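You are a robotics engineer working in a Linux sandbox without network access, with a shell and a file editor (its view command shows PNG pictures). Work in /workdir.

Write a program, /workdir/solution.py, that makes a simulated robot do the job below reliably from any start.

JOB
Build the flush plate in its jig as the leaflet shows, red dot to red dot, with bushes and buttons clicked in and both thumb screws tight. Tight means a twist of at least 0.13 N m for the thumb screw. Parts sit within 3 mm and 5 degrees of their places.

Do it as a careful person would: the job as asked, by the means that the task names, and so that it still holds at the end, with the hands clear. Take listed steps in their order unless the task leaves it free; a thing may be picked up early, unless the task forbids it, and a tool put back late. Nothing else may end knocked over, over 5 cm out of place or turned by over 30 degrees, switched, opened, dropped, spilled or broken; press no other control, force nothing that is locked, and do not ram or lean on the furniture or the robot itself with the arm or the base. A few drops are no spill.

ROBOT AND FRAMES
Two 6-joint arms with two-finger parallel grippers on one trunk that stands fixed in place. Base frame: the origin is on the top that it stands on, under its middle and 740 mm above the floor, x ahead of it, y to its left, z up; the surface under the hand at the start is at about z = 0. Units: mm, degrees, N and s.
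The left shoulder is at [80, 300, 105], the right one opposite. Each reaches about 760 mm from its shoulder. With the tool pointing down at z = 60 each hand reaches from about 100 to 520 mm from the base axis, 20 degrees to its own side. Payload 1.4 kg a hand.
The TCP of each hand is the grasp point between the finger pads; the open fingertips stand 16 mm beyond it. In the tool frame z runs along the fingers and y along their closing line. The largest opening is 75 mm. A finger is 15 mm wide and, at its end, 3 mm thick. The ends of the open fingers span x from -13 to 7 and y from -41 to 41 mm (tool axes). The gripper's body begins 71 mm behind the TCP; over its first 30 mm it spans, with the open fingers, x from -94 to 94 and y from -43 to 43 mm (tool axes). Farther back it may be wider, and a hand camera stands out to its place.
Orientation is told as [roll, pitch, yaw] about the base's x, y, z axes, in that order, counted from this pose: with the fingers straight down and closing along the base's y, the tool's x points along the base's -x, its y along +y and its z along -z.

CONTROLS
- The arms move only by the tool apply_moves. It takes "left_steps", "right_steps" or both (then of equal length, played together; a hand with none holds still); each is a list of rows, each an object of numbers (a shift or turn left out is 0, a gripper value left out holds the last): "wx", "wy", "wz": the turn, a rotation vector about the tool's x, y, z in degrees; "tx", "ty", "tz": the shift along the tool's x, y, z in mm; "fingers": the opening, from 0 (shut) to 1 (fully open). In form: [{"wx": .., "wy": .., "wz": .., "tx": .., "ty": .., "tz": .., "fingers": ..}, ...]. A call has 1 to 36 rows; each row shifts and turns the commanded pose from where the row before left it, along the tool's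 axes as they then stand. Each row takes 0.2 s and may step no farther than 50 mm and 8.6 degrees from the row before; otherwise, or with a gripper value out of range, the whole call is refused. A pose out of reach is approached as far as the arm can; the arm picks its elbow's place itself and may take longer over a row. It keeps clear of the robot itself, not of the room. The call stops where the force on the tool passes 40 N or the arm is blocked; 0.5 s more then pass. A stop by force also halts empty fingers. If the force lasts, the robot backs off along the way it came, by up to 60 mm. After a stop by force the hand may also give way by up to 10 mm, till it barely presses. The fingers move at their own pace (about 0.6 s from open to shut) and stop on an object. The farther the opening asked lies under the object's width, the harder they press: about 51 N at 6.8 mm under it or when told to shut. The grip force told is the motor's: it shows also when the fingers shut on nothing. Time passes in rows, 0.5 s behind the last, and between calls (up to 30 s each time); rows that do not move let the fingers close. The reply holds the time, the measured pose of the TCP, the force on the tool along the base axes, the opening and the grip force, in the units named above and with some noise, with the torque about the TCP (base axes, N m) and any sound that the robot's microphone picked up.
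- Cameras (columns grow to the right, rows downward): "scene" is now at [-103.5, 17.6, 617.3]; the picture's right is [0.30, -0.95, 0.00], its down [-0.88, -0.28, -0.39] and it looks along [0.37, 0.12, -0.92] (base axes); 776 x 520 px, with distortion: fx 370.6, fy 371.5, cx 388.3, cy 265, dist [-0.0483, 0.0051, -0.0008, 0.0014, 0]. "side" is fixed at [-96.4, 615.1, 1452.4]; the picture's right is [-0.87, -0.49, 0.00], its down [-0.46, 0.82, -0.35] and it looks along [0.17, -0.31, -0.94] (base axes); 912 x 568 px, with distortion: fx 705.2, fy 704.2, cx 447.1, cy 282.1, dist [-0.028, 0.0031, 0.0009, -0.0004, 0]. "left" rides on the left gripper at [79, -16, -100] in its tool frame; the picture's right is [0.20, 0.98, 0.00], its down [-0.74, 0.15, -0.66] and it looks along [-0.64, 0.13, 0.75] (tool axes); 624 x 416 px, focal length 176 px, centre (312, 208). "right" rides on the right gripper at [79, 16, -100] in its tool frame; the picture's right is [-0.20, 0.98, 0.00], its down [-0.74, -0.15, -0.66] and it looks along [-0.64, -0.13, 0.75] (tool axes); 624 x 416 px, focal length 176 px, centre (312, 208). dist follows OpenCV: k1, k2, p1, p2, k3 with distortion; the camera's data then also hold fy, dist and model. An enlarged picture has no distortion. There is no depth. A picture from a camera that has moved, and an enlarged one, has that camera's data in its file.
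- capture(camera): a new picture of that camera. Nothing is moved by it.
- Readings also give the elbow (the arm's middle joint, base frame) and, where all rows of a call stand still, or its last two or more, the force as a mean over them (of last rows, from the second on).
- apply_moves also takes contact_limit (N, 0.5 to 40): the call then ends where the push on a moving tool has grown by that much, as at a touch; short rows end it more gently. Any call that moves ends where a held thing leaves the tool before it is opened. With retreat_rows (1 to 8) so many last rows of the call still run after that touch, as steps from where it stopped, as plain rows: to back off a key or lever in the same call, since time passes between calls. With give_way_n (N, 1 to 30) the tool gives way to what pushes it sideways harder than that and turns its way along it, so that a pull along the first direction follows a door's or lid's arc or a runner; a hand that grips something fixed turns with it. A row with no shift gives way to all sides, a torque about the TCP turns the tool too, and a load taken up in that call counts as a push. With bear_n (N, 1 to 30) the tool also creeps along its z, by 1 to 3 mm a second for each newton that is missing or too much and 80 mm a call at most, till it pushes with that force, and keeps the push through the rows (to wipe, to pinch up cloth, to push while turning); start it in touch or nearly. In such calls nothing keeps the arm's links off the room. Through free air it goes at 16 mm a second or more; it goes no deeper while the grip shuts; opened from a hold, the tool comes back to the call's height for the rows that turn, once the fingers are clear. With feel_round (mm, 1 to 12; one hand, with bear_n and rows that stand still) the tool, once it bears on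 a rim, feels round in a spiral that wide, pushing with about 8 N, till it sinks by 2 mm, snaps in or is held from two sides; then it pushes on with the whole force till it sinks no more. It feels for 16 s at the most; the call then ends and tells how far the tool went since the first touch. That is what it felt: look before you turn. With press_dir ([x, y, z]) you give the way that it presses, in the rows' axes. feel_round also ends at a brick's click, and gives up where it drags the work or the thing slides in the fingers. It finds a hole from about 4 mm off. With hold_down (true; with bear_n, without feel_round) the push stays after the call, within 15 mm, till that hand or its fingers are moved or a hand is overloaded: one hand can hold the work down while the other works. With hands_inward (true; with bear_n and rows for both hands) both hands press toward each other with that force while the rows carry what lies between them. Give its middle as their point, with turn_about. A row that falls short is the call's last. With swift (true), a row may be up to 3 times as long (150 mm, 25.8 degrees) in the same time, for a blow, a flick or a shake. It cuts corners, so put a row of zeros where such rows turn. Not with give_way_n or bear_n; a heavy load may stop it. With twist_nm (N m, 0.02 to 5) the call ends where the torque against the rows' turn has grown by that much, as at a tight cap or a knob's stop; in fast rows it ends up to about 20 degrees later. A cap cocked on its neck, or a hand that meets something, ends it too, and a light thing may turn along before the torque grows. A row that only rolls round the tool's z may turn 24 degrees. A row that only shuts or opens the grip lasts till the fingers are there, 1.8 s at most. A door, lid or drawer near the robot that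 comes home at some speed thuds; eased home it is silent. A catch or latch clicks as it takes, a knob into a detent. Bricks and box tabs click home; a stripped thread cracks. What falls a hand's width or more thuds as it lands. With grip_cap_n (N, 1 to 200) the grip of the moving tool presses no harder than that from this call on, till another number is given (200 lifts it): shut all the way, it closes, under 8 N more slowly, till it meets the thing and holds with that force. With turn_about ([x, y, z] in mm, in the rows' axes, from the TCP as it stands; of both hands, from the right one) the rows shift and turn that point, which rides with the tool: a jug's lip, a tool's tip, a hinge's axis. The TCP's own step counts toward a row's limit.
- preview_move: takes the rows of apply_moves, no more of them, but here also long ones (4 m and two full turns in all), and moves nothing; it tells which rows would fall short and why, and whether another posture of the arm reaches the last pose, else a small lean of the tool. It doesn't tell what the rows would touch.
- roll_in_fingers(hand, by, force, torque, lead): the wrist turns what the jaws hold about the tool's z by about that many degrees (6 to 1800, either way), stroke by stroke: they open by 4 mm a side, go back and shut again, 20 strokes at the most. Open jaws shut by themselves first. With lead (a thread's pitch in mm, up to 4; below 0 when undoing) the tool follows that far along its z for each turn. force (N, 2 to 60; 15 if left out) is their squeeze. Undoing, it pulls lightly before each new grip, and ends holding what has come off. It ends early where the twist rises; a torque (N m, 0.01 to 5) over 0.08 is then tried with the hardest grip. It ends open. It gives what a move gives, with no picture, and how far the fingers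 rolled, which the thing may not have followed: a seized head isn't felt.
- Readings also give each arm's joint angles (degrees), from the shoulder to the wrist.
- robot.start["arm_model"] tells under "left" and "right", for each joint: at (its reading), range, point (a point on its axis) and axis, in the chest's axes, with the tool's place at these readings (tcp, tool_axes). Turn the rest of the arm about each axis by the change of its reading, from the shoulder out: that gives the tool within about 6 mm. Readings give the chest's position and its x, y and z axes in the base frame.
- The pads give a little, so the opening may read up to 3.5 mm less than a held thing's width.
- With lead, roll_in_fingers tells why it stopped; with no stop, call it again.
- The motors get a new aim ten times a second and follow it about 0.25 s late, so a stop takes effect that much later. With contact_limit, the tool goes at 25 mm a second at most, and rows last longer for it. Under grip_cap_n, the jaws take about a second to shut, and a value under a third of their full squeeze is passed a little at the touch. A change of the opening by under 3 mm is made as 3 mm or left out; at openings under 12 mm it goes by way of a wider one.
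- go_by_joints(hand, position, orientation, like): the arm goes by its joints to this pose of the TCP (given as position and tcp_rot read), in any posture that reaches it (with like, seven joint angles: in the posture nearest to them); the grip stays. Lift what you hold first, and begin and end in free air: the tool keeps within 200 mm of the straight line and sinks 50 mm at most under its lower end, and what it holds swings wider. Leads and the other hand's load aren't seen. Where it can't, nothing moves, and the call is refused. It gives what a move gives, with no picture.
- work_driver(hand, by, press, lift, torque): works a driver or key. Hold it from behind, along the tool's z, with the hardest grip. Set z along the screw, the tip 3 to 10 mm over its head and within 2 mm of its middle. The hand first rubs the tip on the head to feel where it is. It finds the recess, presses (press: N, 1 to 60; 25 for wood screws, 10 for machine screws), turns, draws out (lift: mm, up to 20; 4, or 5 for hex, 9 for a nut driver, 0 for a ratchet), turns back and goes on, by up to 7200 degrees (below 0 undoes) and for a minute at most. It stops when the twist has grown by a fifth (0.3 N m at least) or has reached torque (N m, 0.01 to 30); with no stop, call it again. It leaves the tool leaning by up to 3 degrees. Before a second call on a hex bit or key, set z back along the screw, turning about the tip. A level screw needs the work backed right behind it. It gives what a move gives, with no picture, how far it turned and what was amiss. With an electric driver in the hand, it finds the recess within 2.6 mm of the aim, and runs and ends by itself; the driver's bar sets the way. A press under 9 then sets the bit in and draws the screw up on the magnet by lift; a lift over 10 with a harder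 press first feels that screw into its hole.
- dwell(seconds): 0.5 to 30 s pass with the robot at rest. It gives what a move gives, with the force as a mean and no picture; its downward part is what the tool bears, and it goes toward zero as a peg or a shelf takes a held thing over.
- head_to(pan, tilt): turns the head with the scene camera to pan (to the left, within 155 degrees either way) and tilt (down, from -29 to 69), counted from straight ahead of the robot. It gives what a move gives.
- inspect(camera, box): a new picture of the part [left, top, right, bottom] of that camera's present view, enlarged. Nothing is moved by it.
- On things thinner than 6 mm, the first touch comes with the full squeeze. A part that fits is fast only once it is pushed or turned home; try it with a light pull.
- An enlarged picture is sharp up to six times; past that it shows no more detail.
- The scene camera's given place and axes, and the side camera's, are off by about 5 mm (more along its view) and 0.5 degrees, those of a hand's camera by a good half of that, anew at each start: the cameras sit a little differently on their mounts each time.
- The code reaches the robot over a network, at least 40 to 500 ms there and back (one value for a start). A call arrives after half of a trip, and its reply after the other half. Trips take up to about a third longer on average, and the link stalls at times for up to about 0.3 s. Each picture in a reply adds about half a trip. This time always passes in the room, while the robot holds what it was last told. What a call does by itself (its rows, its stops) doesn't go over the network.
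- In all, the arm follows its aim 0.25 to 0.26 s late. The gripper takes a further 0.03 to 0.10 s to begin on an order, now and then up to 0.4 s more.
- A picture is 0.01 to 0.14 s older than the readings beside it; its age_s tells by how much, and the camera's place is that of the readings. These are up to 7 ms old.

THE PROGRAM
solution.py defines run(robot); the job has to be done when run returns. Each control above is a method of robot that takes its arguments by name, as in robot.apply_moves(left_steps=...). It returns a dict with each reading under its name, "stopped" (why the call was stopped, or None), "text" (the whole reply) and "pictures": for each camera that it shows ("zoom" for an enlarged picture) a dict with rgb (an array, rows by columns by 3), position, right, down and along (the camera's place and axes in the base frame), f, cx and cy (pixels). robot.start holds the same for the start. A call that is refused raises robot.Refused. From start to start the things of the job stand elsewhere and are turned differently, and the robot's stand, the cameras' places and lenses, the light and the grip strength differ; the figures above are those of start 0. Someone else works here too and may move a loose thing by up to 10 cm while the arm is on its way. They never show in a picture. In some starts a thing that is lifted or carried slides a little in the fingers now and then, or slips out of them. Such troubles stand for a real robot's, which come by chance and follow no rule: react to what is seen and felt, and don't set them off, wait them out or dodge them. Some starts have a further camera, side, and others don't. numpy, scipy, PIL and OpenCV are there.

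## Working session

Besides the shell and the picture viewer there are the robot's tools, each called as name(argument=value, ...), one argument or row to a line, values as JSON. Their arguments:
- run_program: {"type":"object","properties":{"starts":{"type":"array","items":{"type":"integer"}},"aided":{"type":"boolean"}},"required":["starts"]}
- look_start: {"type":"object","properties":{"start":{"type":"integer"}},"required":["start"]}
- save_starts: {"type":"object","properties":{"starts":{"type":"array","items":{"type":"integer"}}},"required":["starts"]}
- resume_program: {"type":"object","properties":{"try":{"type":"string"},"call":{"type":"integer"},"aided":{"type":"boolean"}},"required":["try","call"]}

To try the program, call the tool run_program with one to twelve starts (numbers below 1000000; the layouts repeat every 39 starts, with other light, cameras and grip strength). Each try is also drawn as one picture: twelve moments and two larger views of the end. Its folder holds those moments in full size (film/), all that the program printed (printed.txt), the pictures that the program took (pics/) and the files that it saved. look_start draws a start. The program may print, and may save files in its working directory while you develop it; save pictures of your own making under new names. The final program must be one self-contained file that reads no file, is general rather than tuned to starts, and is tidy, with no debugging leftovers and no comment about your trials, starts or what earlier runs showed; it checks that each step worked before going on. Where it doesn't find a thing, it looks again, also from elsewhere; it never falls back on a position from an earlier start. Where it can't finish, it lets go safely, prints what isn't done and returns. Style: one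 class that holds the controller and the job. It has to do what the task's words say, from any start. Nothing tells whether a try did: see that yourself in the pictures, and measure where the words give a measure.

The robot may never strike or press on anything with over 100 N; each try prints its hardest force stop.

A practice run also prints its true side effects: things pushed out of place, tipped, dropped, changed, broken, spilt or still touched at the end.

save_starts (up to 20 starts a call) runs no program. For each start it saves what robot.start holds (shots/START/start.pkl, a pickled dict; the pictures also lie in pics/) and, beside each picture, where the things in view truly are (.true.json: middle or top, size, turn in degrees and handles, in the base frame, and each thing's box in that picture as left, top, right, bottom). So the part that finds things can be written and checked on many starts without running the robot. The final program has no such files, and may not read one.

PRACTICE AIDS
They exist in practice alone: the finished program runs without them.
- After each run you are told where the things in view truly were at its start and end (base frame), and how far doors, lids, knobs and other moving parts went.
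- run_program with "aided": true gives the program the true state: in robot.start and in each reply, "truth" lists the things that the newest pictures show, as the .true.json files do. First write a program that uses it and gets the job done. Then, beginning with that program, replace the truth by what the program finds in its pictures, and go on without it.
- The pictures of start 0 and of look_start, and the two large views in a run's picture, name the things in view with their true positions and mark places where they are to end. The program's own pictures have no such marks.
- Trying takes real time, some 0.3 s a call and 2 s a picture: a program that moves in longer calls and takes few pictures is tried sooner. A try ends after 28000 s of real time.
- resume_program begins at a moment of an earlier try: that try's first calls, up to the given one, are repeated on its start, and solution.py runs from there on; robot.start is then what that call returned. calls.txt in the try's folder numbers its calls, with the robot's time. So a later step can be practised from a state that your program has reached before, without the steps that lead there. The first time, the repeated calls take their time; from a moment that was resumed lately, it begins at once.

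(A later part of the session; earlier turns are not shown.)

```bash
cd /workdir && cat src/f_move.py
```

```text
    # Planning

    def map_heights(self, *skipped):
        """Height maps of the robot's feet and the things at rest, widened by several margins."""
        solids = [lathe([(50, 0), (50, 30)], sides=12)]
        solids += [solid for hand in HANDS for solid in arm_solids(hand, FOLDED)[:2]]
        solids += [carry(thing.T, solid) for thing in self.known() for solid in thing.kind.model.solids
                   if not thing.hand and all(thing is not other for other in skipped)]
        self.heights = {margin: np.zeros(np.multiply(self.green.shape, CELL), np.uint8) for margin in (1, 3, 10, 20)}
        for solid in sorted(solids, key=lambda solid: solid[:, Z].max()):
            for margin, grid in self.heights.items():
                fill(grid, solid[:, :2] - CORNER, max(0, round(solid[:, Z].max())), margin)

    def headroom(self, points, margin):
        return (points[..., Z] - read_map(self.heights[margin], points)).min(-1)

    def hand_points(self, hand, opening):
        """Points that cover the hand and what it holds, in the tool's frame."""
        thing = self.held(hand)
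        load = [carry(thing.T, thing.kind.model.edges[::7, :3])] if thing else []
        return np.vstack([finger_points(opening)[::2], self.bodies[hand], *load])

    def clearance(self, hand, joints, other_joints, opening=FULL_OPENING):
        """How far an arm and its load keep from the robot itself, from the other arm and from tall things."""
        frames, other, thing = frames_of(ROOT[hand], joints - self.offset[hand]), OTHER[hand], self.held(hand)
        centres, radii = balls_of(hand, frames, opening, carry(thing.T, thing.kind.model.girth) if thing else ())
        others, sizes = balls_of(other, frames_of(ROOT[other], other_joints - self.offset[other]))
        apart = (norm(centres[..., None, :] - others, axis=-1) - sizes).min(-1) - 12
        room = read_map(self.room, centres - LEAFLET_LEAN * centres[..., Z:] * self.ahead, CELL)
        beside = np.minimum(apart, np.minimum(room, read_map(self.walls, centres, CELL)) - 4) - radii
        return np.minimum(beside.min(-1), own_clearance(frames, centres, radii))

    def spare(self, hand, joints):
        """How many degrees a posture keeps from the joints' ends."""
        read = joints - self.offset[hand]
        return np.nan_to_num(np.minimum(read - LIMITS[:, 0], LIMITS[:, 1] - read).min(-1), nan=-99)

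    def rate(self, hand, poses, opening, rise, leeway=0):
        """A cost for each tool pose; infinite where it cannot be reached, or left by rising straight.

        A leeway of up to 1 gives up the margins.
        """
        cost = np.full(len(poses), np.inf)
        joints = self.posture(hand, np.stack([poses, shift(z=rise) @ poses]))
        spare = self.spare(hand, joints).min(0)
        live = np.flatnonzero(spare > 2 - 3 * leeway)
        if len(live) == 0:
            return cost
        above = self.posture(hand, raised(hand, poses[live], HOVER))
        above, parked = np.where(np.isnan(above), joints[1, live], above), self.rest[OTHER[hand]]
        clear = np.minimum(self.clearance(hand, joints[0, live], parked, opening), self.clearance(hand, above, parked))
        fingers, body = carry(poses[live], finger_points(opening)), carry(poses[live], self.bodies[hand])
        tight, easy, over = self.headroom(fingers, 1), self.headroom(fingers, 3), self.headroom(body, 10)
        roomy = self.headroom(carry(poses[live], finger_points(opening + 6)[::2]), 3)
        tilt, lean = 1 + poses[live, Z, Z], np.abs(poses[live, Z, Y])
        total = (2 * np.exp((2 - spare[live]) / 4) + 3 * np.exp((30 - joints[0, live, 2]) / 15) + 2 * tilt + 8 * lean
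                 + 3 * np.exp((5 - np.maximum(clear, -5)) / 8) + np.exp(1 - np.maximum(tight, -1))
                 + 2 * (easy < 0.5) + 1.2 * (roomy < 0.5) + np.exp((5 - np.maximum(over, -5)) / 8))
        free = (clear > 5 - 4 * leeway) & (tight > 0.8 - 1.5 * leeway) & (over > 5 - 8 * leeway)
        cost[live] = np.where(free, total, np.inf)
        return cost

    def rate_grasps(self, hand, kind, T, rise, leeway, wanted=True):
        """The cost of each of a kind's grasps, by spin, for a part at T."""
        poses = T @ kind.spins[:, None] @ kind.grasps
        cost = np.full(poses.shape[:2], np.inf)
        level = (poses[..., Z, Z] < -0.5) & (np.abs(poses[..., Z, Y]) < 0.3) & wanted
        for width in np.unique(kind.widths):
            some = level & (kind.widths == width)
            cost[some] = self.rate(hand, poses[some], min(width + 7 - 3 * leeway, FULL_OPENING), rise, leeway)
        return cost

    def rise_for(self, thing):
        """How far a thing has to go straight up to be free of its surroundings."""
        points = carry(thing.T, thing.kind.model.corners)
        self.map_heights(thing)
        return max(6.0, 3 - self.headroom(points, 1))

    def resting_places(self, thing, hands, rests):
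        """Free places on the table, in these attitudes, that are handy for these arms.

        Each is the pose to let go in and the pose that the thing then takes: a
        round part that is let go leaning on its rim falls on its side.
        """
        spots = level_grid(ROOM_X[::6], ROOM_Y[::6], 0).reshape(-1, 3)
        handy = sum(((norm(spots - BASE[hand] * (1, 1, 0), axis=1) - 300) / 120) ** 2 for hand in hands) / len(hands)
        handy += norm(spots - self.middle(thing), axis=1) / 800 + 0.2 * self.random.random(len(spots))
        inside = cv2.erode(self.table, disc(50)) & (self.room > 50)
        spots = spots[np.argsort(handy)[:400]]
        places = []
        for rest in rests:
            corners = carry(rest, thing.kind.model.corners)
            points = np.vstack([corners[::3], carry(rest, thing.kind.model.edges[::4, :3])]) + spots[:, None]
            margin = 10 if thing.kind.model.radius > 100 else 20
            free = (read_map(self.heights[margin], points) == 0) & (read_map(inside, points, CELL) > 0)
            chosen = []
            for spot in spots[free.all(1)]:
                if len(chosen) < 3 and all(norm(spot - other) > 90 for other in chosen):
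                    chosen.append(spot)
            drops = [rest]
            if abs(rest[Z, Z]) < 0.5 and self.where(thing)[Z, Z] < -0.5:
                drops = [set_down(thing.kind.model, rest @ about(Y, lean)) for lean in (10, 20)]
            places += [(n, shift(*spot) @ drop, shift(*spot) @ rest) for n, spot in enumerate(chosen) for drop in drops]
        return [place[1:] for place in sorted(places, key=lambda entry: entry[0])]

    def plan(self, thing, goal, leeway):
        """The hand and grasp to take a thing with, and a place to put it on the way if one grasp will not do."""
        kind, rise = thing.kind, self.rise_for(thing)
        puts = {hand: np.min([early / (kind.early + 1) + self.rate_grasps(hand, kind, shift(z=early) @ goal,
                                                                         kind.entry + 4 - early, 0).min(0)
                              for early in {0, kind.early / 2, kind.early}], 0) for hand in HANDS}
        self.map_heights()
        poses, picks = thing.T @ kind.spins[:, None] @ kind.grasps, {}
        for hand in HANDS:
            picks[hand] = (self.rate_grasps(hand, kind, thing.T, rise, leeway) + kind.costs
                           + self.effort(hand, poses) + self.staleness(thing, hand, poses))

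        def leg(hand, arrival, stop, rest):
            cost = picks[hand] + arrival
            spin, grasp = np.unravel_index(cost.argmin(), cost.shape)
            return SimpleNamespace(cost=cost.min() + rest + 2 * leeway, thing=thing, hand=hand, rise=rise, stop=stop,
                                   grasp=kind.spins[spin] @ kind.grasps[grasp], width=kind.widths[grasp])

        best = min((leg(hand, puts[hand], None, 0) for hand in HANDS), key=lambda plan: plan.cost)
        self.map_heights(thing)
        for first, second in product(HANDS, repeat=2):
            least = picks[first].min() + (puts[second] + kind.costs).min() + DETOUR + 1
            places = self.resting_places(thing, {first, second}, rests_of(kind.rests, kind, 30)) if least < best.cost else []
            for drop, place in places:
                if least + 1 > best.cost:
                    break
                arrival = self.rate_grasps(first, kind, shift(z=1.5) @ drop, 6, leeway, np.isfinite(picks[first].min(0)))
                if (picks[first] + arrival.min(0)).min() < np.inf:
                    again = self.rate_grasps(second, kind, place, 6, 0, np.isfinite(puts[second])).min(0)
                    rest = min((again + kind.costs + puts[second]).min(), DEAD_END - 8 * min(place[Z, Z], 0)) + DETOUR
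                    best = min(best, leg(first, arrival.min(0), (drop, place), rest), key=lambda plan: plan.cost)
        return best

    def awkwardness(self, points, floor):
        """How badly a thing can be picked up from each of several places, given by points that cover it."""
        middles = points.mean(-2)
        near = np.minimum(reach_to(middles), norm(middles[..., :2], axis=-1) + 20)
        cost = (np.maximum(reach_to(middles) - 450, 0) / 25 + np.maximum(170 - near, 0) / 15
                + np.maximum(130 - read_map(self.room, middles, CELL), 0) / 20
                + sum(3 * (read_map(self.heights[margin], points) > floor + 2).mean(-1) for margin in (10, 20)))
        return np.where((read_map(cv2.erode(self.table, disc(50)), points, CELL) > 0).all(-1), cost, np.inf)

    def plan_shove(self, thing):
        """A hand, and the poses that it goes between to push a thing to a handier place."""
        points = carry(thing.T, thing.kind.model.edges[::3, :3])
        middle, floor, height = points.mean(0), max(0.0, round(points[:, Z].min() - 1)), np.ptp(points[:, Z])
        turns = about(Z, np.degrees(np.arctan2(self.jig.T[Y, X], self.jig.T[X, X])) + np.arange(0, 360, 5))
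        ways, steps = turns[:, :3, X], np.arange(0, 121, 10)
        moves = ways[:, None, None] * steps[:, None, None]
        self.map_heights()
        with_it = self.heights
        self.map_heights(thing)
        without = self.heights
        core = middle + (points - middle) * (1 - 4 / thing.kind.model.radius)
        hits = (read_map(without[1], core + moves) > floor + 2).mean(-1)
        gains = np.where(np.maximum.accumulate(hits, 1) <= hits[:, :1] + 0.05,
                         self.awkwardness(points + moves, floor) + steps / 100, np.inf)
        gains[(gains > gains[:, :1] + 1) | (steps < 20)] = np.inf
        best = SimpleNamespace(cost=np.inf, thing=thing)
        for n, hand, (opening, rolls, share, extra) in product(np.argsort(gains.min(1)), HANDS, PUSHERS):
            if gains[n].min() + extra + 0.5 > best.cost or norm(middle - BASE[hand]) > 760:
                continue
            way = pose((*middle[:2], floor), turns[n, :3, :3])
            ahead = carry(inv(way), points)
            faces = np.sort(ahead[np.abs(ahead[:, Y]) < 10, X])
            pushers = pushers_for(opening, rolls, max(share * height, 3), height)
            touches = (way @ shift(faces[np.diff(faces, prepend=-np.inf) > 25, None]) @ pushers).reshape(-1, 4, 4)
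            self.heights = with_it
            for gap in (4, 10, 20):
                starts = shift(*-gap * ways[n]) @ touches
                cost = self.rate(hand, starts, opening, 6, 0.7) + self.staleness(thing, hand, starts)
                if cost.min() < np.inf:
                    break
            self.heights, starts, cost = without, starts[cost < np.inf], cost[cost < np.inf]
            for step, gain in zip(steps, gains[n] + extra):
                ends = shift(*(gap + step) * ways[n]) @ starts
                cost = np.maximum(cost, self.rate(hand, ends, opening, 6, 0.7))
                if not np.isfinite(cost).any():
                    break
                if gain + 0.3 * cost.min() < best.cost:
                    best = SimpleNamespace(cost=gain + 0.3 * cost.min(), thing=thing, hand=hand, opening=opening,
                                           start=starts[cost.argmin()], end=ends[cost.argmin()])
        return best

    @staticmethod
    def staleness(thing, hand, poses):
        """A cost for how much the poses are like those in which the hand has tried its luck on the thing."""
        return sum(2 * np.exp((poses[..., :3, :3] * tried[:3, :3]).sum((-2, -1)) - 3) for tried in thing.tried[hand])

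    def effort(self, hand, poses):
        """A small cost for how far the joints have to go."""
        return np.nan_to_num(np.abs(self.posture(hand, poses) - self.joints(hand)).max(-1)) / 300

    def strain(self, hand, poses):
        """A cost for how far the joints yield, and whether they can be aimed, when pressing hard in these poses."""
        joints = np.nan_to_num(self.posture(hand, poses))
        aims = pressing(hand, joints, 26)
        frames = frames_of(ROOT[hand], aims - self.offset[hand])
        cramped = (self.spare(hand, aims) < 0) | (own_clearance(frames, *balls_of(hand, frames)) < 5)
        return np.abs(aims - joints).max(-1) / 20 + 5 * cramped

    def stair(self, hand, T, low, high):
        """Postures between two heights over a tool pose, as far as the arm gets; it leans outward if it must."""
        swing = np.degrees(np.arctan2(*(T[:2, 3] - BASE[hand][:2])[::-1]))
        leans = about(Z, swing) @ about(Y, -np.arange(0, 50, 1.0)) @ about(Z, -swing)
        heights = np.linspace(low, high, int(abs(high - low) / 6) + 2)[:, None]
        joints = self.posture(hand, raised(hand, shift(*T[:3, 3]) @ leans @ shift(*-T[:3, 3]) @ T, heights))
        spare = np.minimum(self.spare(hand, joints), 1.5)
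        if spare.max() < -6:
            raise RuntimeError("the arm cannot get there")
        return list(joints[np.arange(len(joints)), spare.argmax(1)][spare.max(1) >= -6])

    def safe_height(self, hand, T, least):
        """How far over a tool pose the hand can travel."""
        self.map_heights()
        opening = self.opening(hand) if self.held(hand) else FULL_OPENING
        return min(max(least, 14 - self.headroom(carry(T, self.hand_points(hand, opening)), 20)), 110)

    def viewpoint(self, hand, point, *rolls):
        """A clear posture, with one of these rolls, from which the hand's camera has a good view of the point."""
        swing = np.degrees(np.arctan2(*(point - BASE[hand])[1::-1]))
        choices = product(range(-60, 61, 15), range(-45, 61, 15), range(40, 151, 10), range(-50, 11, 10), rolls)
        joints = np.array([(swing + aside, lean, bend, pitch + 180 - lean - bend, 0, roll)
                           for aside, lean, bend, pitch, roll in choices])
        joints = joints[self.spare(hand, joints) > 4]
        frames = self.frames(hand, joints)
        eyes = frames[6] @ self.brackets[hand]
        ray = point - eyes[:, :3, 3]
        distance = norm(ray, axis=1)
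        ahead = (ray * eyes[:, :3, Z]).sum(1) / distance + 0.4 * (ray * eyes[:, :3, Y]).sum(1) / -distance
        cost = np.abs(distance - 240) / 200 + ray[:, Z] / distance - 2 * ahead + np.abs(joints[:, 5]) / 600
        cost += from_segment(BASE[hand], eyes[:, :3, 3], point) < 75
        cost[(frames[6][:, Z, 3] < 115) | (self.clearance(hand, joints, self.joints(OTHER[hand])) < 20)] = np.inf
        if cost.min() == np.inf:
            raise RuntimeError(f"the {hand} arm finds no place to look from")
        return joints[cost.argmin()]

    # Moving

    def rows_through(self, hand, waypoints, pace=1.0):
        """The rows that go through the postures, and the joint readings that they end by asking for.

        The command leads each joint by its friction, in the way that it moves.
        """
        corners = np.array([self.joints(hand), *waypoints]) - self.error(hand)
        path = np.vstack([np.linspace(a, b, int(np.abs(b - a).max()) + 2) for a, b in zip(corners, corners[1:])])
        poses = frames_of(ROOT[hand], path)[6]
        steps = inv(poses[:-1]) @ poses[1:]
        turns = np.degrees(Rotation.from_matrix(steps[:, :3, :3]).magnitude())
        shares = norm(steps[:, :3, 3], axis=1) / 42, turns / 7.8, np.abs(np.diff(path, axis=0)).max(1) / 8
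        along = np.r_[0, np.cumsum(np.max(shares, 0))] / pace
        count = int(along[-1]) + (3 if along[-1] > 1 else 1)
        speed = np.minimum(np.minimum(np.arange(count), np.arange(count)[::-1]) * 0.34 + 0.33, 1)
        marks = np.r_[0, np.cumsum(speed)] / speed.sum() * along[-1]
        path = np.stack([np.interp(marks, along, column) for column in path.T], 1)
        leads = [self.lead[hand]]
        for step in np.diff(path, axis=0):
            leads.append(np.clip(leads[-1] + 3 * step, -DRAG, DRAG))
        poses = frames_of(ROOT[hand], path + leads)[6]
        return rows_of([to_twist(step) for step in inv(poses[:-1]) @ poses[1:]]), path[-1] + leads[-1]

    def reaches(self, hand, waypoints):
        """Whether the robot would go all the way through the postures."""
        rows = self.rows_through(hand, waypoints)[0]
        return "fall short" not in self.robot.preview_move(**{hand + "_steps": rows[:36]})["text"]

    def follow(self, hand, waypoints, opening=None, pace=1.0, **options):
        """Moves through the postures; returns why it was stopped, if it was."""
        rows, asked = self.rows_through(hand, waypoints, pace)
        stopped = self.send(hand, rows, opening, **options)
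        self.lead[hand] = 0 * DRAG if stopped else asked + self.error(hand) - self.joints(hand)
        return stopped

    def send(self, hand, rows, opening=None, **options):
        if opening is not None:
            rows[0]["fingers"] = float(min(opening / FULL_OPENING, 1))
        for first in range(0, len(rows), 36):
            self.reply = self.hear(self.robot.apply_moves(**{hand + "_steps": rows[first:first + 36]}, **options))
            if self.reply["stopped"]:
                break
        return self.reply["stopped"]

    def grip(self, hand, opening, **options):
        self.send(hand, rows_of([np.zeros(6)]), opening, **options)

    def move(self, hand, waypoints, opening=None, pace=1.0):
        """Moves through free air, and makes sure that the hand has arrived."""
        for way in (waypoints, waypoints[-1:]):
            if stopped := self.follow(hand, way, opening, pace):
                raise RuntimeError(stopped)
            self.lead[hand] = np.clip(self.lead[hand], -DRAG, DRAG)
            if norm(self.tool(hand)[:3, 3] - self.frames(hand, way[-1])[6][:3, 3]) < 20:
                return
        raise RuntimeError(f"the {hand} arm falls short")

    def settle(self, hand, T, within=1.0):
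        """Nudges the tool against the joints' friction until it stands at T."""
        for _ in range(4):
            miss = to_twist(inv(self.tool(hand)) @ T)
            if norm(miss[:3]) < within and norm(miss[3:]) < within:
                return
            self.move(hand, self.stair(hand, T, 0, 0)[:1])
        if norm(self.tool(hand)[:3, 3] - T[:3, 3]) > within + 3:
            raise RuntimeError(f"something holds the {hand} hand back")

    def shortfall(self, hand, corners, points):
        """By how much a path through these postures comes too near to anything."""
        path = np.vstack([np.linspace(a, b, int(np.abs(b - a).max() / 3) + 2) for a, b in zip(corners, corners[1:])])
        gaps = np.stack([self.clearance(hand, path, self.joints(OTHER[hand])) - 4,
                         self.headroom(carry(self.frames(hand, path)[6], points), 20) - 4])
        gone = np.r_[0, np.cumsum(np.abs(np.diff(path, axis=0)).max(1))]
        wanted = np.minimum(gaps[:, :1] + 0.3 * gone, gaps[:, -1:] + 0.3 * (gone[-1] - gone))
        lack = np.maximum(np.minimum(wanted - 2, 8) - gaps, 0)
        return lack.max() + lack.mean()

    def travel(self, hand, goal, opening=None):
        """Goes from one posture in free air to another, by a detour if need be."""
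        self.map_heights()
        start, vias = self.joints(hand), np.zeros((0, 6))
        points = self.hand_points(hand, opening or self.opening(hand))
        least = self.shortfall(hand, [start, goal], points)
        for n in range(500):
            if least <= 0:
                break
            if n < 80 or len(vias) == 0:
                other = start + np.sort(self.random.random(1 + n % 3))[:, None] * (goal - start)
                raised = self.random.uniform((-50, 60, 50, -20), (20, 135, 80, 20), (len(other), 4))
                other[:, 1:5] += min(1, 0.2 + n / 30) * self.random.random((len(other), 1)) * (raised - other[:, 1:5])
                other[:, [0, 5]] += self.random.normal(size=(len(other), 2)) * (n / 6, n / 2)
            else:
                other = vias + self.random.normal(size=vias.shape) * 12 * (self.random.random(vias.shape) < 0.4)
            other = np.clip(other, LIMITS[:, 0] + 6, LIMITS[:, 1] - 6)
            shortfall = self.shortfall(hand, [start, *other, goal], points)
            if shortfall < least:
                vias, least = other, shortfall
        if least > 8:
            raise RuntimeError(f"the {hand} arm finds no clear path")
        self.move(hand, [*vias, goal], opening)

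    def withdraw(self, hand, least=45.0):
        """Rises to where the hand can travel."""
        T = self.tool(hand)
        self.move(hand, self.stair(hand, T, 0, self.safe_height(hand, T, least)), pace=0.6)

    def folded(self, hand, outward):
        """The clear, high posture that points nearest to so many degrees outward; upright if there is room."""
        joints = np.array([FOLDED + (SIDE[hand] * swing, up, -up, 0, 0, 0)
                           for swing, up in product(range(-70, 101, 5), (35, 24, 12, 0))])
        lack = np.maximum(25 - self.clearance(hand, joints, FOLDED), 0)
        return joints[np.argmin(np.abs(SIDE[hand] * joints[:, 0] - outward) - 0.5 * joints[:, 1] + 5 * lack)]

    def park(self, hand):
        if np.abs(self.joints(hand) - self.rest[hand]).max() > 8:
            self.travel(hand, self.rest[hand])
```

```bash
cd /workdir && cat src/g_job.py
```

```text
    # Handling

    def make_ready(self, hand):
        self.park(OTHER[hand])
        if hand not in self.calibrated:
            self.calibrate(hand)

    def hover(self, hand, T, least, opening=None):
        """Travels to a posture high enough over a tool pose; returns how high that is."""
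        self.travel(hand, self.stair(hand, T, 0, self.safe_height(hand, T, least))[-1], opening)
        return self.height_over(hand, T)

    def lower(self, hand, T, high, low, opening=None, limit=12):
        """Goes straight down over a tool pose; returns whether something stopped it."""
        return self.follow(hand, self.stair(hand, T, high, low), opening, 0.3, contact_limit=limit)

    def sight(self, hand, thing, reach=4.0):
        """Looks closely at a thing; returns whether it is about where it was thought to be."""
        radius = thing.kind.model.radius
        return self.observe(self.look(hand, self.middle(thing), 1.2 * radius + 12), thing, reach)

    def confirm(self, hand, thing):
        """Makes sure of the poses of a thing and its neighbours; what has been moved is looked for around the hand."""
        view, middle = self.take_bearings(hand), self.middle(thing)
        near = [other for other in self.known() if other is not thing and other is not self.jig
                and not (other.built or other.base)
                and norm(carry(other.T, other.kind.model.edges[:, :3]) - middle, axis=1).min() < 45]
        gone = [other for other in near + [thing]
                if (other is thing or self.match(view, other).seen > 0.6) and not self.sight(hand, other, 8)]
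        for other in self.known():
            if any(one is other or one is other.base for one in gone):
                other.T = other.base = None
        if gone:
            self.search(view)
        return not any(other is thing for other in gone) and thing.T is not None

    def take(self, plan):
        """Picks a thing up; returns False if it turns out to lie otherwise than planned."""
        thing, hand, planned = plan.thing, plan.hand, plan.thing.T @ plan.grasp
        thing.tried[hand].append(planned)
        self.make_ready(hand)
        high = self.hover(hand, planned, HOVER, FULL_OPENING)
        if not self.confirm(hand, thing) or np.abs(to_twist(inv(planned) @ thing.T @ plan.grasp)).max() > 15:
            thing.tried[hand].pop()
            return False
        T, openings = thing.T @ plan.grasp, np.minimum(plan.width + np.array([24, 18, 14, 11, 9, 7, 5]), FULL_OPENING)
        self.map_heights(thing)
        if self.rate(hand, T[None], openings[-1], plan.rise, 1.5) == np.inf:
            return False
        self.map_heights()
        opening = next((opening for opening in openings if self.headroom(carry(T, finger_points(opening)), 3) > 0
                        and self.clearance(hand, self.posture(hand, T), self.joints(OTHER[hand]), opening) > 5),
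                       openings[-1])
        low = min(high, 5 - self.headroom(carry(T, finger_points(0)), 3))
        self.grip(hand, opening)
        if not self.reaches(hand, self.stair(hand, T, high, 0)):
            return False
        self.move(hand, self.stair(hand, T, high, low), pace=0.6)
        if not self.sight(hand, thing):
            thing.T = None
            self.withdraw(hand)
            return False
        T = thing.T @ plan.grasp
        self.settle(hand, shift(z=low) @ T, 2.5)
        self.lower(hand, T, low, 0)
        self.settle(hand, T, 2.2)
        self.grip(hand, 0, grip_cap_n=thing.kind.squeeze)
        if not -4.5 < self.opening(hand) - plan.width < 2:
            thing.T = None
            raise RuntimeError(f"the fingers have not got hold of the {thing.name}")
        thing.width, askew = self.opening(hand), to_twist(inv(self.tool(hand)) @ T) * (1, 0, 1, 0, 1, 0)
        self.assume(thing, from_twist(askew) @ inv(plan.grasp), IN_HAND, hand)
        T = self.tool(hand)
        self.move(hand, self.stair(hand, T, 0, self.safe_height(hand, T, plan.rise + 10)), pace=0.4)
        self.loosen(thing, SLIDE)
        self.loosen(self.rack, NUDGE)
        if not self.sight(hand, thing):
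            raise RuntimeError(f"the {thing.name} does not sit in the fingers as it should")
        thing.tried, thing.peg = {hand: [] for hand in HANDS}, None
        return True

    def shove(self, plan):
        """Pushes a thing along the table with the finger tips, and looks where it has got to."""
        thing, hand, before = plan.thing, plan.hand, self.middle(plan.thing)
        thing.tried[hand].append(plan.start)
        self.make_ready(hand)
        high = self.hover(hand, plan.start, HOVER, FULL_OPENING)
        if not self.confirm(hand, thing) or norm(self.middle(thing) - before) > 6:
            thing.tried[hand].pop()
            return
        start, push = shift(*(self.middle(thing) - before) * (1, 1, 0)) @ plan.start, (plan.end - plan.start)[:3, 3]
        self.grip(hand, plan.opening, grip_cap_n=15)
        if not self.reaches(hand, self.stair(hand, start, high, 0)):
            return
        self.approach(hand, start, min(high, 30), 3)
        self.lower(hand, start, min(high, 30), 0)
        self.settle(hand, start, 3)
        path = [self.stair(hand, shift(*share * push) @ start, 0, 0)[0] for share in np.linspace(0, 1, 12)[1:]]
        self.follow(hand, path, pace=0.2, contact_limit=30)
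        self.move(hand, self.stair(hand, shift(*-5 * push / norm(push)) @ self.tool(hand), 1, 1)[:1], pace=0.2)
        self.withdraw(hand, 70)
        self.grip(hand, FULL_OPENING)
        self.loosen(self.rack, 2 * np.array(NUDGE))
        thing.T = None
        self.search(self.take_bearings(hand))
        if thing.T is None or norm(self.middle(thing) - before) > 8:
            thing.tried = {hand: [] for hand in HANDS}

    def choose_pose(self, hand, goal, entry, early):
        """The spin of the held thing that suits the goal best, how far above it to let go, and the cost."""
        thing = self.held(hand)
        earlies = np.repeat([0, early / 2, early, early + 2.5], len(thing.kind.spins))
        spins = np.tile(thing.kind.spins, (4, 1, 1))
        poses = shift(z=earlies) @ goal @ spins @ inv(thing.T)
        cost = self.rate(hand, poses, self.opening(hand) + 6, entry + 4 - early, 1) + earlies / (early + 1)
        cost += self.effort(hand, poses)
        return spins[cost.argmin()], earlies[cost.argmin()], cost.min()

    def put_down(self, hand, wished=None):
        """Lays the held thing on the table: at the wished place if that can be done, at worst as it is held."""
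        thing, places = self.held(hand), [wished] * (wished is not None)
        self.map_heights()
        as_held = about(Z, np.arange(0, 360, 30)) @ set_down(thing.kind.model, self.where(thing))
        for rests in (rests_of(thing.kind.rests, thing.kind, 30), as_held):
            places += self.resting_places(thing, {hand}, rests)
        for drop, place in places:
            spin, early, cost = self.choose_pose(hand, drop, 4, 3)
            if cost < np.inf:
                break
        else:
            raise RuntimeError(f"there is no place to lay the {thing.name} down")
        T = drop @ spin @ inv(thing.T)
        high = self.hover(hand, T, 25)
        self.take_bearings(hand)
        self.move(hand, self.stair(hand, T, high, 10), pace=0.5)
        self.follow(hand, self.stair(hand, T, 10, early - 0.5), pace=0.2)
        self.release(hand)
        self.assume(thing, place @ spin, resting(thing.kind, 6, 12))
        self.withdraw(hand)

    def aim(self, hand, base, place):
        """Looks at the held thing and its place together; returns the tool's pose that puts it there."""
        thing = self.held(hand)
        here, there = self.middle(thing), (base.T @ place)[:3, 3]
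        view = self.look(hand, (here + there) / 2, 1.2 * thing.kind.model.radius + max(30, norm(here - there) / 2 + 8))
        if not (self.observe(view, base, 3) and self.observe(view, thing, 3)):
            raise RuntimeError(f"the {thing.name} or its place is not seen")
        return base.T @ place @ inv(thing.T)

    def insert(self, hand, base, place):
        """Puts the held thing into its place on the base, trying round about it if it catches."""
        thing = self.held(hand)
        entry = thing.kind.entry
        self.map_heights()
        spin, early, cost = self.choose_pose(hand, base.T @ place, entry, thing.kind.early)
        if cost == np.inf:
            raise RuntimeError(f"the {thing.name} cannot be put in as it is held")
        place = place @ spin
        high = self.hover(hand, base.T @ place @ inv(thing.T), entry + 22)
        self.loosen(thing, SLIDE)
        self.take_bearings(hand)
        T = self.aim(hand, base, place)
        clear = 3 - self.headroom(carry(T, self.hand_points(hand, self.opening(hand))), 3)
        self.approach(hand, T, np.clip(clear, entry + 6, high), 2.5)
        for offset in PECKS:
            T = self.aim(hand, base, place)
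            sight = (T @ self.brackets[hand])[:2, Z]
            T = shift(*np.array([sight, sight[::-1] * (-1, 1)]).T @ offset / norm(sight)) @ T
            self.approach(hand, T, entry + 2, 1.5)
            if self.sink(hand, T, early):
                return
            self.approach(hand, T, entry + 5, 4)
            self.loosen(thing, SLIDE)
        raise RuntimeError(f"the {thing.name} does not go into its place")

    def height_over(self, hand, T):
        return self.tool(hand)[Z, 3] - T[Z, 3]

    def approach(self, hand, T, height, within, opening=None):
        """Goes straight up or down to a height over a tool pose."""
        self.move(hand, self.stair(hand, T, self.height_over(hand, T), height), opening, 0.5)
        self.settle(hand, shift(z=height) @ T, within)

    def sink(self, hand, T, early):
        """Lowers the held thing, circling lightly where it catches; returns whether it got down."""
        caught, enough = 0, max(early + 2, 3.6)
        while (high := self.height_over(hand, T)) > (enough if caught else early + 1.2) and caught < 2:
            low = max(high - 7, early - 2)
            if caught:
                circle = about(Z, np.arange(0, 720, 45))[:, :2, 0] * np.r_[2, 4:7:12j, 4, 2, 0][:, None]
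                self.follow(hand, [self.stair(hand, shift(*xy) @ T, low, low)[0] for xy in circle], pace=0.12)
            else:
                self.follow(hand, self.stair(hand, T, high, low), pace=0.2)
            caught = caught + 1 if self.height_over(hand, T) > (high + low) / 2 else 0
        return self.height_over(hand, T) < enough

    def bear(self, hand, force):
        """Pushes straight down on what the tool touches; returns why it cannot, if so."""
        aim = [pressing(hand, self.joints(hand), force)]
        return self.follow(hand, aim, pace=20) if force == 0 or self.reaches(hand, aim) else "out of reach"

    def press(self, hand, most):
        """Pushes down ever harder until something clicks, and eases off."""
        for force in range(8, most + 1, 6):
            if self.clicked or self.bear(hand, force):
                break
        self.bear(hand, force / 3)
        self.bear(hand, 0)

    def click(self, step):
        """Presses a part home with the finger tips of the handier arm."""
        thing, (top, opening) = step.thing, CLICKS[step.name]
        tips = np.array([step.place @ shift(z=top) @ about(Z, heading) @ DOWN @ about(Y, tilt)
                         @ shift(np.interp(tilt, (-5, 5), (-6.3, 5.1)), 0, -FINGER_TIP)
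                         for heading, tilt in product(range(0, 360, 15), range(-40, 41, 5))])
        self.map_heights(thing)
        poses = step.base.T @ tips
        costs = np.array([self.rate(hand, shift(z=2) @ poses, opening, 10, 1)
                          + self.effort(hand, poses) + self.strain(hand, poses) for hand in HANDS])
        if costs.min() == np.inf:
            raise RuntimeError(f"no finger reaches the {thing.name}")
        hand, tip = HANDS[costs.min(1).argmin()], tips[costs.min(0).argmin()]
        self.make_ready(hand)
        self.hover(hand, step.base.T @ tip, 40, FULL_OPENING)
        self.check(hand, step)
        self.clicked = False
        for most in (26, 32):
            if not self.clicked:
                self.approach(hand, step.base.T @ tip, 6, 1.5, opening)
                self.follow(hand, self.stair(hand, step.base.T @ tip, 6, -2), pace=0.2)
                self.press(hand, most)
        self.withdraw(hand)
        self.grip(hand, FULL_OPENING)
        self.check(hand, step)
        if not self.clicked:
            print(f"The {thing.name} sits in its place and has been pressed hard, but no click was heard.")
        step.fast = True

    def stroke_for(self, hand, tips):
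        """The longest clockwise sweep of postures about a vertical axis, with the finger tips at its origin."""
        poses = tips @ about(Z, np.arange(360, 0, -5)) @ DOWN @ shift(z=-FINGER_TIP)
        joints = self.posture(hand, poses)
        order = np.argsort(-np.nan_to_num(joints[:, 5]))
        free = (self.spare(hand, joints) > 3) & (self.clearance(hand, joints, self.rest[OTHER[hand]]) > 8)
        runs = np.split(order, np.flatnonzero(~free[order]))
        return max((joints[run[free[run]]] for run in runs), key=len)

    def tighten(self, step):
        """Runs a screw down stroke by stroke, the last ones with the hardest grip, until the twist stops the hand."""
        screw, tips = step.thing, shift(*step.place[:2, 3], PLATE_TOP + 4)
        hand = max(HANDS, key=lambda hand: len(self.stroke_for(hand, self.plate.T @ tips))
                   - norm(self.middle(screw) - BASE[hand]) / 50)
        self.make_ready(hand)
        tight = stopped = False
        for count in range(60):
            stroke = self.stroke_for(hand, self.plate.T @ tips)
            if len(stroke) < 6:
                raise RuntimeError("no hand can turn the screw")
            T = self.frames(hand, stroke[0])[6]
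            if count == 0:
                self.hover(hand, T, 45, FULL_OPENING)
                self.take_bearings(hand)
                self.approach(hand, T, 18, 2, 32)
            else:
                self.move(hand, stroke[np.abs(stroke[:, 5] - self.joints(hand)[5]).argmin()::-1])
            self.observe(self.look(hand, self.middle(screw), 60), self.plate)
            self.loosen(screw, (0, 0, 1, 0, 0, 0))
            if not self.sight(hand, screw):
                self.withdraw(hand)
                self.check(hand, step)
            left = (inv(self.plate.T) @ screw.T)[Z, 3] - PLATE_TOP
            if tight and left < 2:
                step.fast = True
                return self.withdraw(hand)
            self.approach(hand, T, 0, 1.2)
            self.grip(hand, 0, grip_cap_n=15 if left > 3 and count < 8 else 200)
            if abs(self.opening(hand) - 21) > 2:
                raise RuntimeError("the fingers have not got hold of the screw")
            roll, stopped_before = self.joints(hand)[5], stopped
            stopped = self.follow(hand, stroke, twist_nm=TWIST)
            tight = stopped_before and stopped and roll - self.joints(hand)[5] < 12
            self.grip(hand, 32)
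        raise RuntimeError("the screw does not get tight")

    def release(self, hand, gap=4):
        thing = self.held(hand)
        T = self.where(thing)
        self.bear(hand, 0)
        self.grip(hand, self.opening(hand) + 2 + 2 * gap)
        self.assume(thing, T, (1, 1, 1, 2, 2, 2))

    # The job

    def lost(self):
        return [thing for thing in self.things if thing.T is None]

    def survey(self):
        """Finds the table and the things on it, with the arms first as they stand and then out of the way."""
        self.scan(BIG)
        self.rest = {hand: self.folded(hand, PARKING[0]) for hand in HANDS}
        for turn in range(9):
            if self.lost() or turn == 0:
                self.look_further(turn)
        self.find("jig")
        self.surveyed = True

    def look_further(self, turn):
        """Searches with the head while the arms point one way or another, and with the hands' cameras."""
        self.leniency = 0.06 * (turn > 4)
        if turn % 9 < len(PARKING):
            for hand in HANDS:
                self.travel(hand, self.folded(hand, PARKING[turn % 9]))
            for groups in (BIG, SMALL):
                if any(map(self.missing, sum(groups, ()))):
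                    self.scan(groups)
        else:
            self.explore(turn % 2)
        self.leniency = 0.0

    def fetch(self, name, goal):
        """Gets a thing of that name into a hand with a grasp that suits the goal, by way of the table if need be."""
        for _ in range(12):
            plans = []
            for leeway in (0, 1):
                plans += [self.plan(thing, goal, leeway) for thing in self.find(name)]
                plan = min(plans, key=lambda plan: plan.cost)
                if plan.cost < DEAD_END + DETOUR:
                    break
            stuck = plan.cost == np.inf or sum(map(len, plan.thing.tried.values())) % 4 == 3
            if stuck and (push := self.plan_shove(plan.thing)).cost < np.inf:
                self.shove(push)
            elif plan.cost == np.inf:
                plan.thing.T = None
                raise RuntimeError(f"no grasp takes the {name} to its place")
            elif self.take(plan):
                if plan.stop is None:
                    return plan.hand
                self.put_down(plan.hand, plan.stop)
        raise RuntimeError(f"the {name} cannot be got hold of")

    def find(self, name):
        """The loose things of that name; they are searched for if none is known."""
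        for turn in range(20):
            found = [thing for thing in self.known() if thing.name == name and not thing.built]
            if found:
                return found
            self.look_further(turn)
        raise RuntimeError(f"no {name} is found")

    def sits(self, hand, step):
        """Whether a close look shows a step's part in its place; None if it does not show the part at all."""
        thing, thread = step.thing, 7 * (step.name == "screw")

        def suppose(above):
            doubt = max(above, 1.5)
            doubts = (doubt, doubt, doubt + thread / 2, *[2 * doubt] * 3)
            self.assume(thing, shift(z=above) @ step.place, doubts, base=step.base)
            return doubt + 2.5 + thread / 2

        suppose(0)
        view = self.look(hand, self.middle(thing), 1.2 * thing.kind.model.radius + 12)
        above = max((0, 5), key=lambda above: self.match(view, thing, suppose(above)).support - 0.02 * above)
        if not self.observe(view, thing, suppose(above)):
            return None
        off = inv(step.base.T @ step.place) @ thing.T
        beside = off[:3, 3] - (0, 0, np.clip(off[Z, 3], -thread, 0))
        ray = (inv(thing.T) @ view.eye)[:3, 3]
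        unseen = ray * np.clip(beside @ ray / (ray @ ray), -DEPTH_DOUBT, DEPTH_DOUBT)
        return norm(beside - unseen) < 2.7 and off[Z, Z] > np.cos(np.radians(7))

    def check(self, hand, step):
        """Takes a part as built if it sits in its place, as seen from where the hand is or from elsewhere."""
        thing, seen = step.thing, None
        for roll in (None, 60, -60):
            if roll is not None:
                self.travel(hand, self.viewpoint(hand, (step.base.T @ step.place)[:3, 3], roll), FULL_OPENING)
            self.take_bearings(hand)
            thing.built = True
            sits = self.sits(hand, step)
            if sits:
                return
            seen = seen if sits is None else thing.T
        step.thing, step.fast, thing.built, thing.T = None, False, False, None
        if seen is not None:
            self.assume(thing, seen, (2, 2, 2, 4, 4, 4))
        raise RuntimeError(f"the {thing.name} does not sit in its place")

    def fit(self, step):
        """Fetches a part and puts it in its place."""
        hand = self.fetch(step.name, step.base.T @ step.place)
        thing, self.clicked = self.held(hand), False
        self.insert(hand, step.base, step.place)
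        if step.name == "bush":
            self.press(hand, 26)
        self.release(hand)
        step.thing, step.fast, self.reviewed = thing, step.name not in (*CLICKS, "screw"), False
        if step.base is not self.jig:
            self.loosen(step.base, PLAY)
        self.withdraw(hand)
        self.check(hand, step)
        step.fast |= step.name in CLICKS and self.clicked

    def review(self):
        """Looks again at the loose inner parts before they are covered."""
        hand = nearer_hand(self.middle(self.frame))
        self.make_ready(hand)
        self.travel(hand, self.viewpoint(hand, self.middle(self.frame), 0), FULL_OPENING)
        for step in self.stages[3] + self.stages[4]:
            self.check(hand, step)
        self.reviewed = True

    def recover(self):
        """Frees the hands after a setback, and looks round them for what has been lost."""
        for hand in HANDS:
            thing = self.held(hand)
            if thing:
                self.grip(hand, 0)
                if self.opening(hand) < max(thing.width - 5, 1.5):
                    thing.T = thing.hand = thing = None
            if not thing and self.reply[hand + "_grip_force"] > 3:
                self.grip(hand, self.opening(hand) + 12)
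            if thing or np.abs(self.joints(hand) - self.rest[hand]).max() > 8:
                self.bear(hand, 0)
                self.withdraw(hand, 20)
                if thing:
                    self.sight(hand, thing)
                    self.put_down(hand)
                self.grip(hand, FULL_OPENING)
                self.search(self.take_bearings(hand))

    def undone(self):
        """What is still to be done, in the leaflet's order: a description, a method and its arguments."""
        jobs = [] if self.surveyed else [("find the things", self.survey)]
        for stage in self.stages:
            empty = [step for step in stage if step.thing is None]
            if stage[0].name in ("plate", "large button") and len(empty) == len(stage) and not self.reviewed:
                jobs.append(("look over the inner parts", self.review))
            jobs += [(f"put in a {step.name}", self.fit, step) for step in empty]
            jobs += [(f"click in a {step.name}", self.click, step) for step in stage
                     if step.name in CLICKS and not step.fast]
            jobs += [("tighten a screw", self.tighten, step) for step in stage
                     if step.name == "screw" and not step.fast]
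        return jobs

    def work(self):
        """Works through the leaflet, and gives up where the same job keeps failing."""
        setbacks, shaken = [], False
        while (jobs := self.undone()) and setbacks.count(jobs[0][0]) < 10:
            task, method, *arguments = jobs[0]
            try:
                if shaken:
                    self.recover()
                shaken = False
                method(*arguments)
            except (RuntimeError, self.robot.Refused) as trouble:
                self.note(task, trouble)
                setbacks.append(task)
                shaken = True
        self.finish()

    @staticmethod
    def note(task, trouble):
        print(f"Setback while trying to {task}: {trouble}")

    def finish(self):
        """Lets go, brings the hands clear and tells how far the job has got."""
        for action, *arguments in [(self.recover,)] * any(map(self.held, HANDS)) + [(self.park, h) for h in HANDS]:
            try:
                action(*arguments)
            except (RuntimeError, self.robot.Refused) as trouble:
                self.note("clear the hands", trouble)
        jobs = [job[0] for job in self.undone()]
        print("Not done: " + ", ".join(jobs) if jobs else "The flush plate is built.")


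def run(robot):
    Builder(robot).work()
```

```bash
cd /workdir && sed -n 1,400p src/c_parts.py
```

```text
# The parts. In the frame's axes x runs from the large compartment, by the red dot, to the small one.

JIG_TOP, RACK_TOP, FLOOR, PLATE_TOP = 18.0, 30.0, 4.0, 14.0
PEGS = list(product((-14, 40), (-18, 18)))
RACK_PEGS = [(x, 24) for x in (-100, -60, -20, 20)]


def jig_model():
    solids = [box(-160, 160, -80, 80, 0, JIG_TOP)]
    stop = [(out, JIG_TOP + up) for out, up in ((0, 0), (0, 7), (4, 11), (12, 11), (12, 0))]
    for a, b in product((-1, 1), repeat=2):
        solids.append(np.array([(100 * a + d, b * (50.6 + out), z) for d in (-12, 12) for out, z in stop]))
        solids.append(np.array([(a * (130.6 + out), 30 * b + d, z) for d in (-9, 9) for out, z in stop]))
    return model_of(solids, [(62, 0, JIG_TOP, 9), (-62, 0, JIG_TOP, 9), (-60, -66, JIG_TOP, 5.4)])


def rack_model():
    holes = [(-100 + 40 * n, -24, RACK_TOP, 6.6 if n < 2 else 3.7) for n in range(6)]
    pegs = [lathe([(4.3, RACK_TOP), (4.3, RACK_TOP + 11), (2.2, RACK_TOP + 15)], x, y, 12) for x, y in RACK_PEGS]
    model = model_of([box(-125, 125, -48, 48, 0, RACK_TOP)] + pegs, holes, 3)
    model.edges = model.edges[model.edges[:, Z] <= RACK_TOP]
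    return model


def frame_model():
    solids = [box(-130, 130, -50, 50, 0, FLOOR), box(13.5, 20.5, -46, 46, 0, 22)]
    solids += [lathe([(4.3, 0), (4.3, 15), (2.2, 19)], x, y, 16) for x, y in PEGS]
    rings = [(-60, -34, FLOOR, 5)]
    for a in (-1, 1):
        solids += [box(-130, 130, 46 * a, 50 * a, 0, 22), box(126 * a, 130 * a, -46, 46, 0, 22),
                   box(94.6 * a, 98.6 * a, -26, 26, 0, 22), lathe([(8, 0), (8, 22)], 114 * a)]
        rings += [(62 * a, 0, FLOOR, 6.5), (114 * a, 0, 22, 3.2)]
        for b in (-1, 1):
            solids.append(box(78 * a, 92 * a, 7 * b, 12 * b, 0, 25))
            prong = ((3, 25), (3, 30), (5.7, 33), (7, 33), (7, 25))
            solids += [np.array([(85 * a + c * out, b * y, z) for y in (7, 12) for out, z in prong]) for c in (-1, 1)]
    return model_of(solids, rings, 3)


def plate_model():
    solids = [box(-135, -98, -30, 30, 6, 14), box(12, 22, -30, 30, 6, 14), box(98, 135, -30, 30, 6, 14)]
    for a in (-1, 1):
        solids += [box(-135, 135, 30 * a, 51 * a, 6, 14), box(-135, 135, 51 * a, 55 * a, 0, 14),
                   box(131 * a, 135 * a, -51, 51, 0, 14)]
    return model_of(solids, [(114, 0, 14, 3.7), (-114, 0, 14, 3.7)])


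def grasps_of(points, headings, width, tilts, depths, cost=0.0):
    """Tool poses in a part's frame that pinch it at a point, so far above the finger tips.

    The tool closes level, across the heading, and tilts about its closing line.
    """
    grasps = []
    for point, heading, tilt, depth, side in product(points, headings, tilts, depths, (0.5, 3.0)):
        T = shift(*point) @ about(Z, heading) @ DOWN @ about(Y, tilt) @ shift(-side, 0, depth - FINGER_TIP)
        grasps.append(SimpleNamespace(T=T, width=width, cost=cost + 0.2 * (max(depths) - depth) + 0.1 * side))
    return grasps


def pierces(points, model):
    return any(((points @ hull[:, :3].T + hull[:, 3]).max(1) < 0).any() for hull in model.hulls)


def set_down(model, T):
    """The pose T, shifted so that the model stands on the origin."""
    return shift(*-carry(T, [model.middle])[0, :2], -carry(T, model.corners)[:, Z].min()) @ T


def kind_of(model, colour, rests, grasps=(), spins=1, entry=0, early=0, squeeze=30, support=0.45, merit=0.66,
            hangs=False, leans=(), dot=None, mirror=None):
    """A kind of part.

    rests: the ways it can lie on a level surface; spins: its symmetry about z;
    entry: how far it goes straight down into its place; early: how far above
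    its place it may be let go; squeeze: the grip in N; support: the share of
    its edges that a picture of it shows at least; merit: how well a picture
    has to fit it to be recognised; hangs: whether it can stand with its shank
    in a hole; leans: the tilts at which it may lean on an edge; dot: where its
    red dot is; mirror: its top face, if that mirrors the table when it lies.
    """
    grasps = [g for g in grasps if not pierces(carry(g.T @ shift(z=1.5), finger_points(g.width + 1.5)), model)]
    rests, leans = [set_down(model, T) for T in rests], [set_down(model, about(Y, tilt)) for tilt in leans]
    return SimpleNamespace(model=model, colour=colour, rests=rests, spins=about(Z, np.arange(0, 360, 360 / spins)),
                           grasps=np.array([g.T for g in grasps]), widths=np.array([g.width for g in grasps]),
                           costs=np.array([g.cost for g in grasps]), entry=entry, early=early, squeeze=squeeze,
                           support=support, merit=merit, hangs=hangs, leans=leans, dot=dot, mirror=mirror)


def all_kinds():
    up, over, lying = np.eye(4), about(Y, 180), about(Y, 90)
    some, any_tilt = np.arange(-45, 46, 7.5), np.arange(-180, 180, 7.5)
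    across, along = (0, 180), (90, 270)
    bush = model_of([lathe([(8.96, 0.05), (8.96, 9.93)]), lathe([(4.6, -8), (6, -5), (6, 0)])], [(0, 0, 8.5, 3.5)], 1.5)
    bush.hulls[0] = planes_of(lathe([(9, 0), (9, 8.5)]))
    rod = model_of([lathe([(6.92, 0.1), (6.92, 8.85)]), lathe([(1.4, -26), (3, -23), (3, 0)], sides=16)], step=1.5)
    screw = model_of([lathe([(11.1, 0), (11.1, 10.4), (10.7, 11.3), (9.9, 12)]),
                      lathe([(1.4, -18), (3, -16), (3, 0)], sides=16)], step=1.5)
    spring = model_of([lathe([(5.8, 0), (6.3, 1.2), (6.3, 29.4)])], [(0, 0, 29.6, 5)], 1.5)
    pins = carry(about(X, 90), lathe([(2.3, -12), (2.3, 12)], sides=16))
    rocker = model_of([box(-33.1, 4.7, -5.9, 5.9, -4.42, 4.4), pins], step=1.5)
    kinds = {
        "jig": kind_of(jig_model(), "wood", [up], dot=(-60, -66, JIG_TOP)),
        "rack": kind_of(rack_model(), "wood", [up]),
        "frame": kind_of(frame_model(), "grey", [up],
                         grasps_of([(17, 0, 16)], along, 7, some, (7,))
                         + grasps_of([(-3, -48, 16), (-3, 48, 16)], across, 4, some, (6,), 3),
                         entry=12, squeeze=60, dot=(-60, -34, FLOOR)),
        "plate": kind_of(plate_model(), "grey", [up],
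                         grasps_of([(17, 0, 10)], along, 10, some, (5,))
                         + grasps_of(product((-35, 0, 17), (-42.5, 42.5), (9,)), across, 25, some, (5,), 3),
                         entry=14, squeeze=60),
        "bush": kind_of(bush, "grey", [up, over, lying, about(Y, 64)],
                        grasps_of([(0, 0, 7.5)], (0,), 18, any_tilt, (3, 4)),
                        spins=24, entry=8, squeeze=60, hangs=True),
        "rocker": kind_of(rocker, "orange", [up],
                          grasps_of([(-21, 0, 2.5), (-26, 0, 2.5)], across, 12, some, (2, 3.5, 5))
                          + grasps_of([(-14.2, 0, 2.5)], along, 38, some, (2, 3.5, 5), 2), entry=8, merit=0.55),
        "spring": kind_of(spring, "grey", [up, lying], grasps_of([(0, 0, 26)], (0,), 14, any_tilt, (3.5, 5)),
                          spins=24, entry=15, early=5, squeeze=20, support=0.35),
        "screw": kind_of(screw, "grey", [lying, over],
                         grasps_of([(0, 0, 6)], (0,), 22, any_tilt, (3.5, 5.5))
                         + grasps_of([(0, 0, -9), (0, 0, -12)], (0,), 6, any_tilt, (3.5,), 1.5),
                         spins=24, entry=12, early=4, support=0.35, merit=0.53, hangs=True, leans=(35, 55),
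                         mirror=lathe([(10, 12)])),
    }
    for colour in ("blue", "green"):
        kinds[colour + " rod"] = kind_of(
            rod, colour, [about(Y, 80), over],
            grasps_of([(0, 0, 4.5)], (0,), 14, any_tilt, (2.5, 3.5, 5))
            + grasps_of([(0, 0, -9)], (0,), 6, any_tilt, (2, 3.5), 1.5),
            spins=24, entry=26, early=12, merit=0.55, hangs=True, leans=(35, 55))
    for size, half in (("large", 54.1), ("small", 37.1)):
        kinds[size + " button"] = kind_of(
            model_of([box(-half, half, -29.1, 29.1, 0.2, 15.7)], step=3), "grey", [up],
            grasps_of([(0, 0, 13)], (0,), 59, some, (3, 4.5)), spins=2, entry=11.5, early=2, squeeze=40)
    return kinds


def rests_of(rests, kind, step=10):
    """These poses of a part at the origin, turned in steps of so many degrees."""
    poses = []
    for rest in rests:
        period = 360 / len(kind.spins) if abs(rest[Z, Z]) > 0.9 else 360
        poses += list(about(Z, np.arange(0, period if period > 90 else 1, step)) @ rest)
    return poses


def resting(kind, sideways=50.0, turn=30.0):
    """The doubt of a part's pose on a level surface."""
    tilt = np.degrees(0.4 / kind.model.radius)
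    return sideways, sideways, 0.3, tilt, tilt, turn


def first_doubt(kind, T):
    """The doubt of a part that has just been found at T, where it may be leaning on something."""
    return (50, 50, 1.5, 10, 10, 30) if 0.4 < T[Z, Z] < 0.95 else resting(kind)


KINDS = all_kinds()
# Kinds that look alike from afar are told apart together, the big ones first.
BIG = (("jig", "rack"), ("frame", "plate", "large button", "small button"))
SMALL = (("rocker",), ("blue rod",), ("green rod",), ("bush", "screw", "spring"))
# The leaflet's stages: in each, the parts, what they go into, and their places there.
LEAFLET = ([("frame", "jig", shift(z=JIG_TOP))],
           [("bush", "frame", shift(x, 0, FLOOR)) for x in (-62, 62)],
           [("blue rod", "frame", shift(-62, 0, FLOOR + 10)), ("green rod", "frame", shift(62, 0, FLOOR + 10))],
           [("rocker", "frame", about(Z, turn) @ shift(85, 0, 27.5)) for turn in (180, 0)],
           [("spring", "frame", shift(x, y, FLOOR)) for x, y in PEGS],
           [("plate", "frame", shift(z=16))],
           [("screw", "plate", shift(x, 0, PLATE_TOP + 6)) for x in (-114, 114)],
           [("large button", "plate", shift(-43, 0, 7)), ("small button", "plate", shift(60, 0, 7))])
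# The parts that click home: the height of their top, and how far apart the fingers press on it.
CLICKS = {"bush": (10, 8), "large button": (16, 30), "small button": (16, 30)}

# The maps of the room, seen from above.
CELL = 5
ROOM_X, ROOM_Y = np.arange(-500, 1100, CELL), np.arange(-1300, 1300, CELL)
CORNER = np.array([ROOM_X[0], ROOM_Y[0]])


def read_map(grid, points, cell=1):
    """The values of a map of the room under the points."""
    at = np.rint(np.nan_to_num(points[..., :2] - CORNER) / cell).astype(int)
    return grid[np.clip(at[..., Y], 0, grid.shape[0] - 1), np.clip(at[..., X], 0, grid.shape[1] - 1)]


def disc(diameter):
    return cv2.getStructuringElement(cv2.MORPH_ELLIPSE, (diameter // CELL | 1,) * 2)


SLACK = (0.3, 0.3, 0.35, 0.5, 0.5, 0.5)
PICTURE_NOISE = (0.12, 0.12, 0.12, 0.05, 0.05, 0.05)
IN_HAND = (0.7, 0.3, 0.7, 1.2, 1.5, 1.2)
SLIDE = (0.3, 0.3, 0.3, 0.5, 0.5, 0.5)
SLIP = (3, 0.3, 3, 1, 8, 1)
NUDGE = (2, 2, 0, 0, 0, 0.7)
PLAY = (0.4, 0.4, 0, 0, 0, 0.15)
DEPTH_DOUBT = 0.015
# The costs of laying a part down on the way, and of doing so where that is not known to help.
DETOUR, DEAD_END = 2.5, 15
LEAFLET_LEAN = 0.42
TWIST = 0.16
HOVER = 55
PECKS = ((0, 0), (2, 0), (-2, 0), (0, 1.5), (0, -1.5), (4, 0), (-4, 0), (2.5, 2), (-2.5, -2), (2.5, -2), (-2.5, 2))
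PARKING = (62, 5)
# Pushing with the edges of both fingers or with the back of one: the opening, the tool's rolls,
# the share of the thing's height that the finger tips keep over the floor, and a cost.
PUSHERS = ((8, (0, 180), 0, 0), (0, (90, 270), 0, 0.5), (0, (90, 270), 0.6, 1.5))
FOLDED = np.array([0, -35, 120, 70, 0, 0], float)
```

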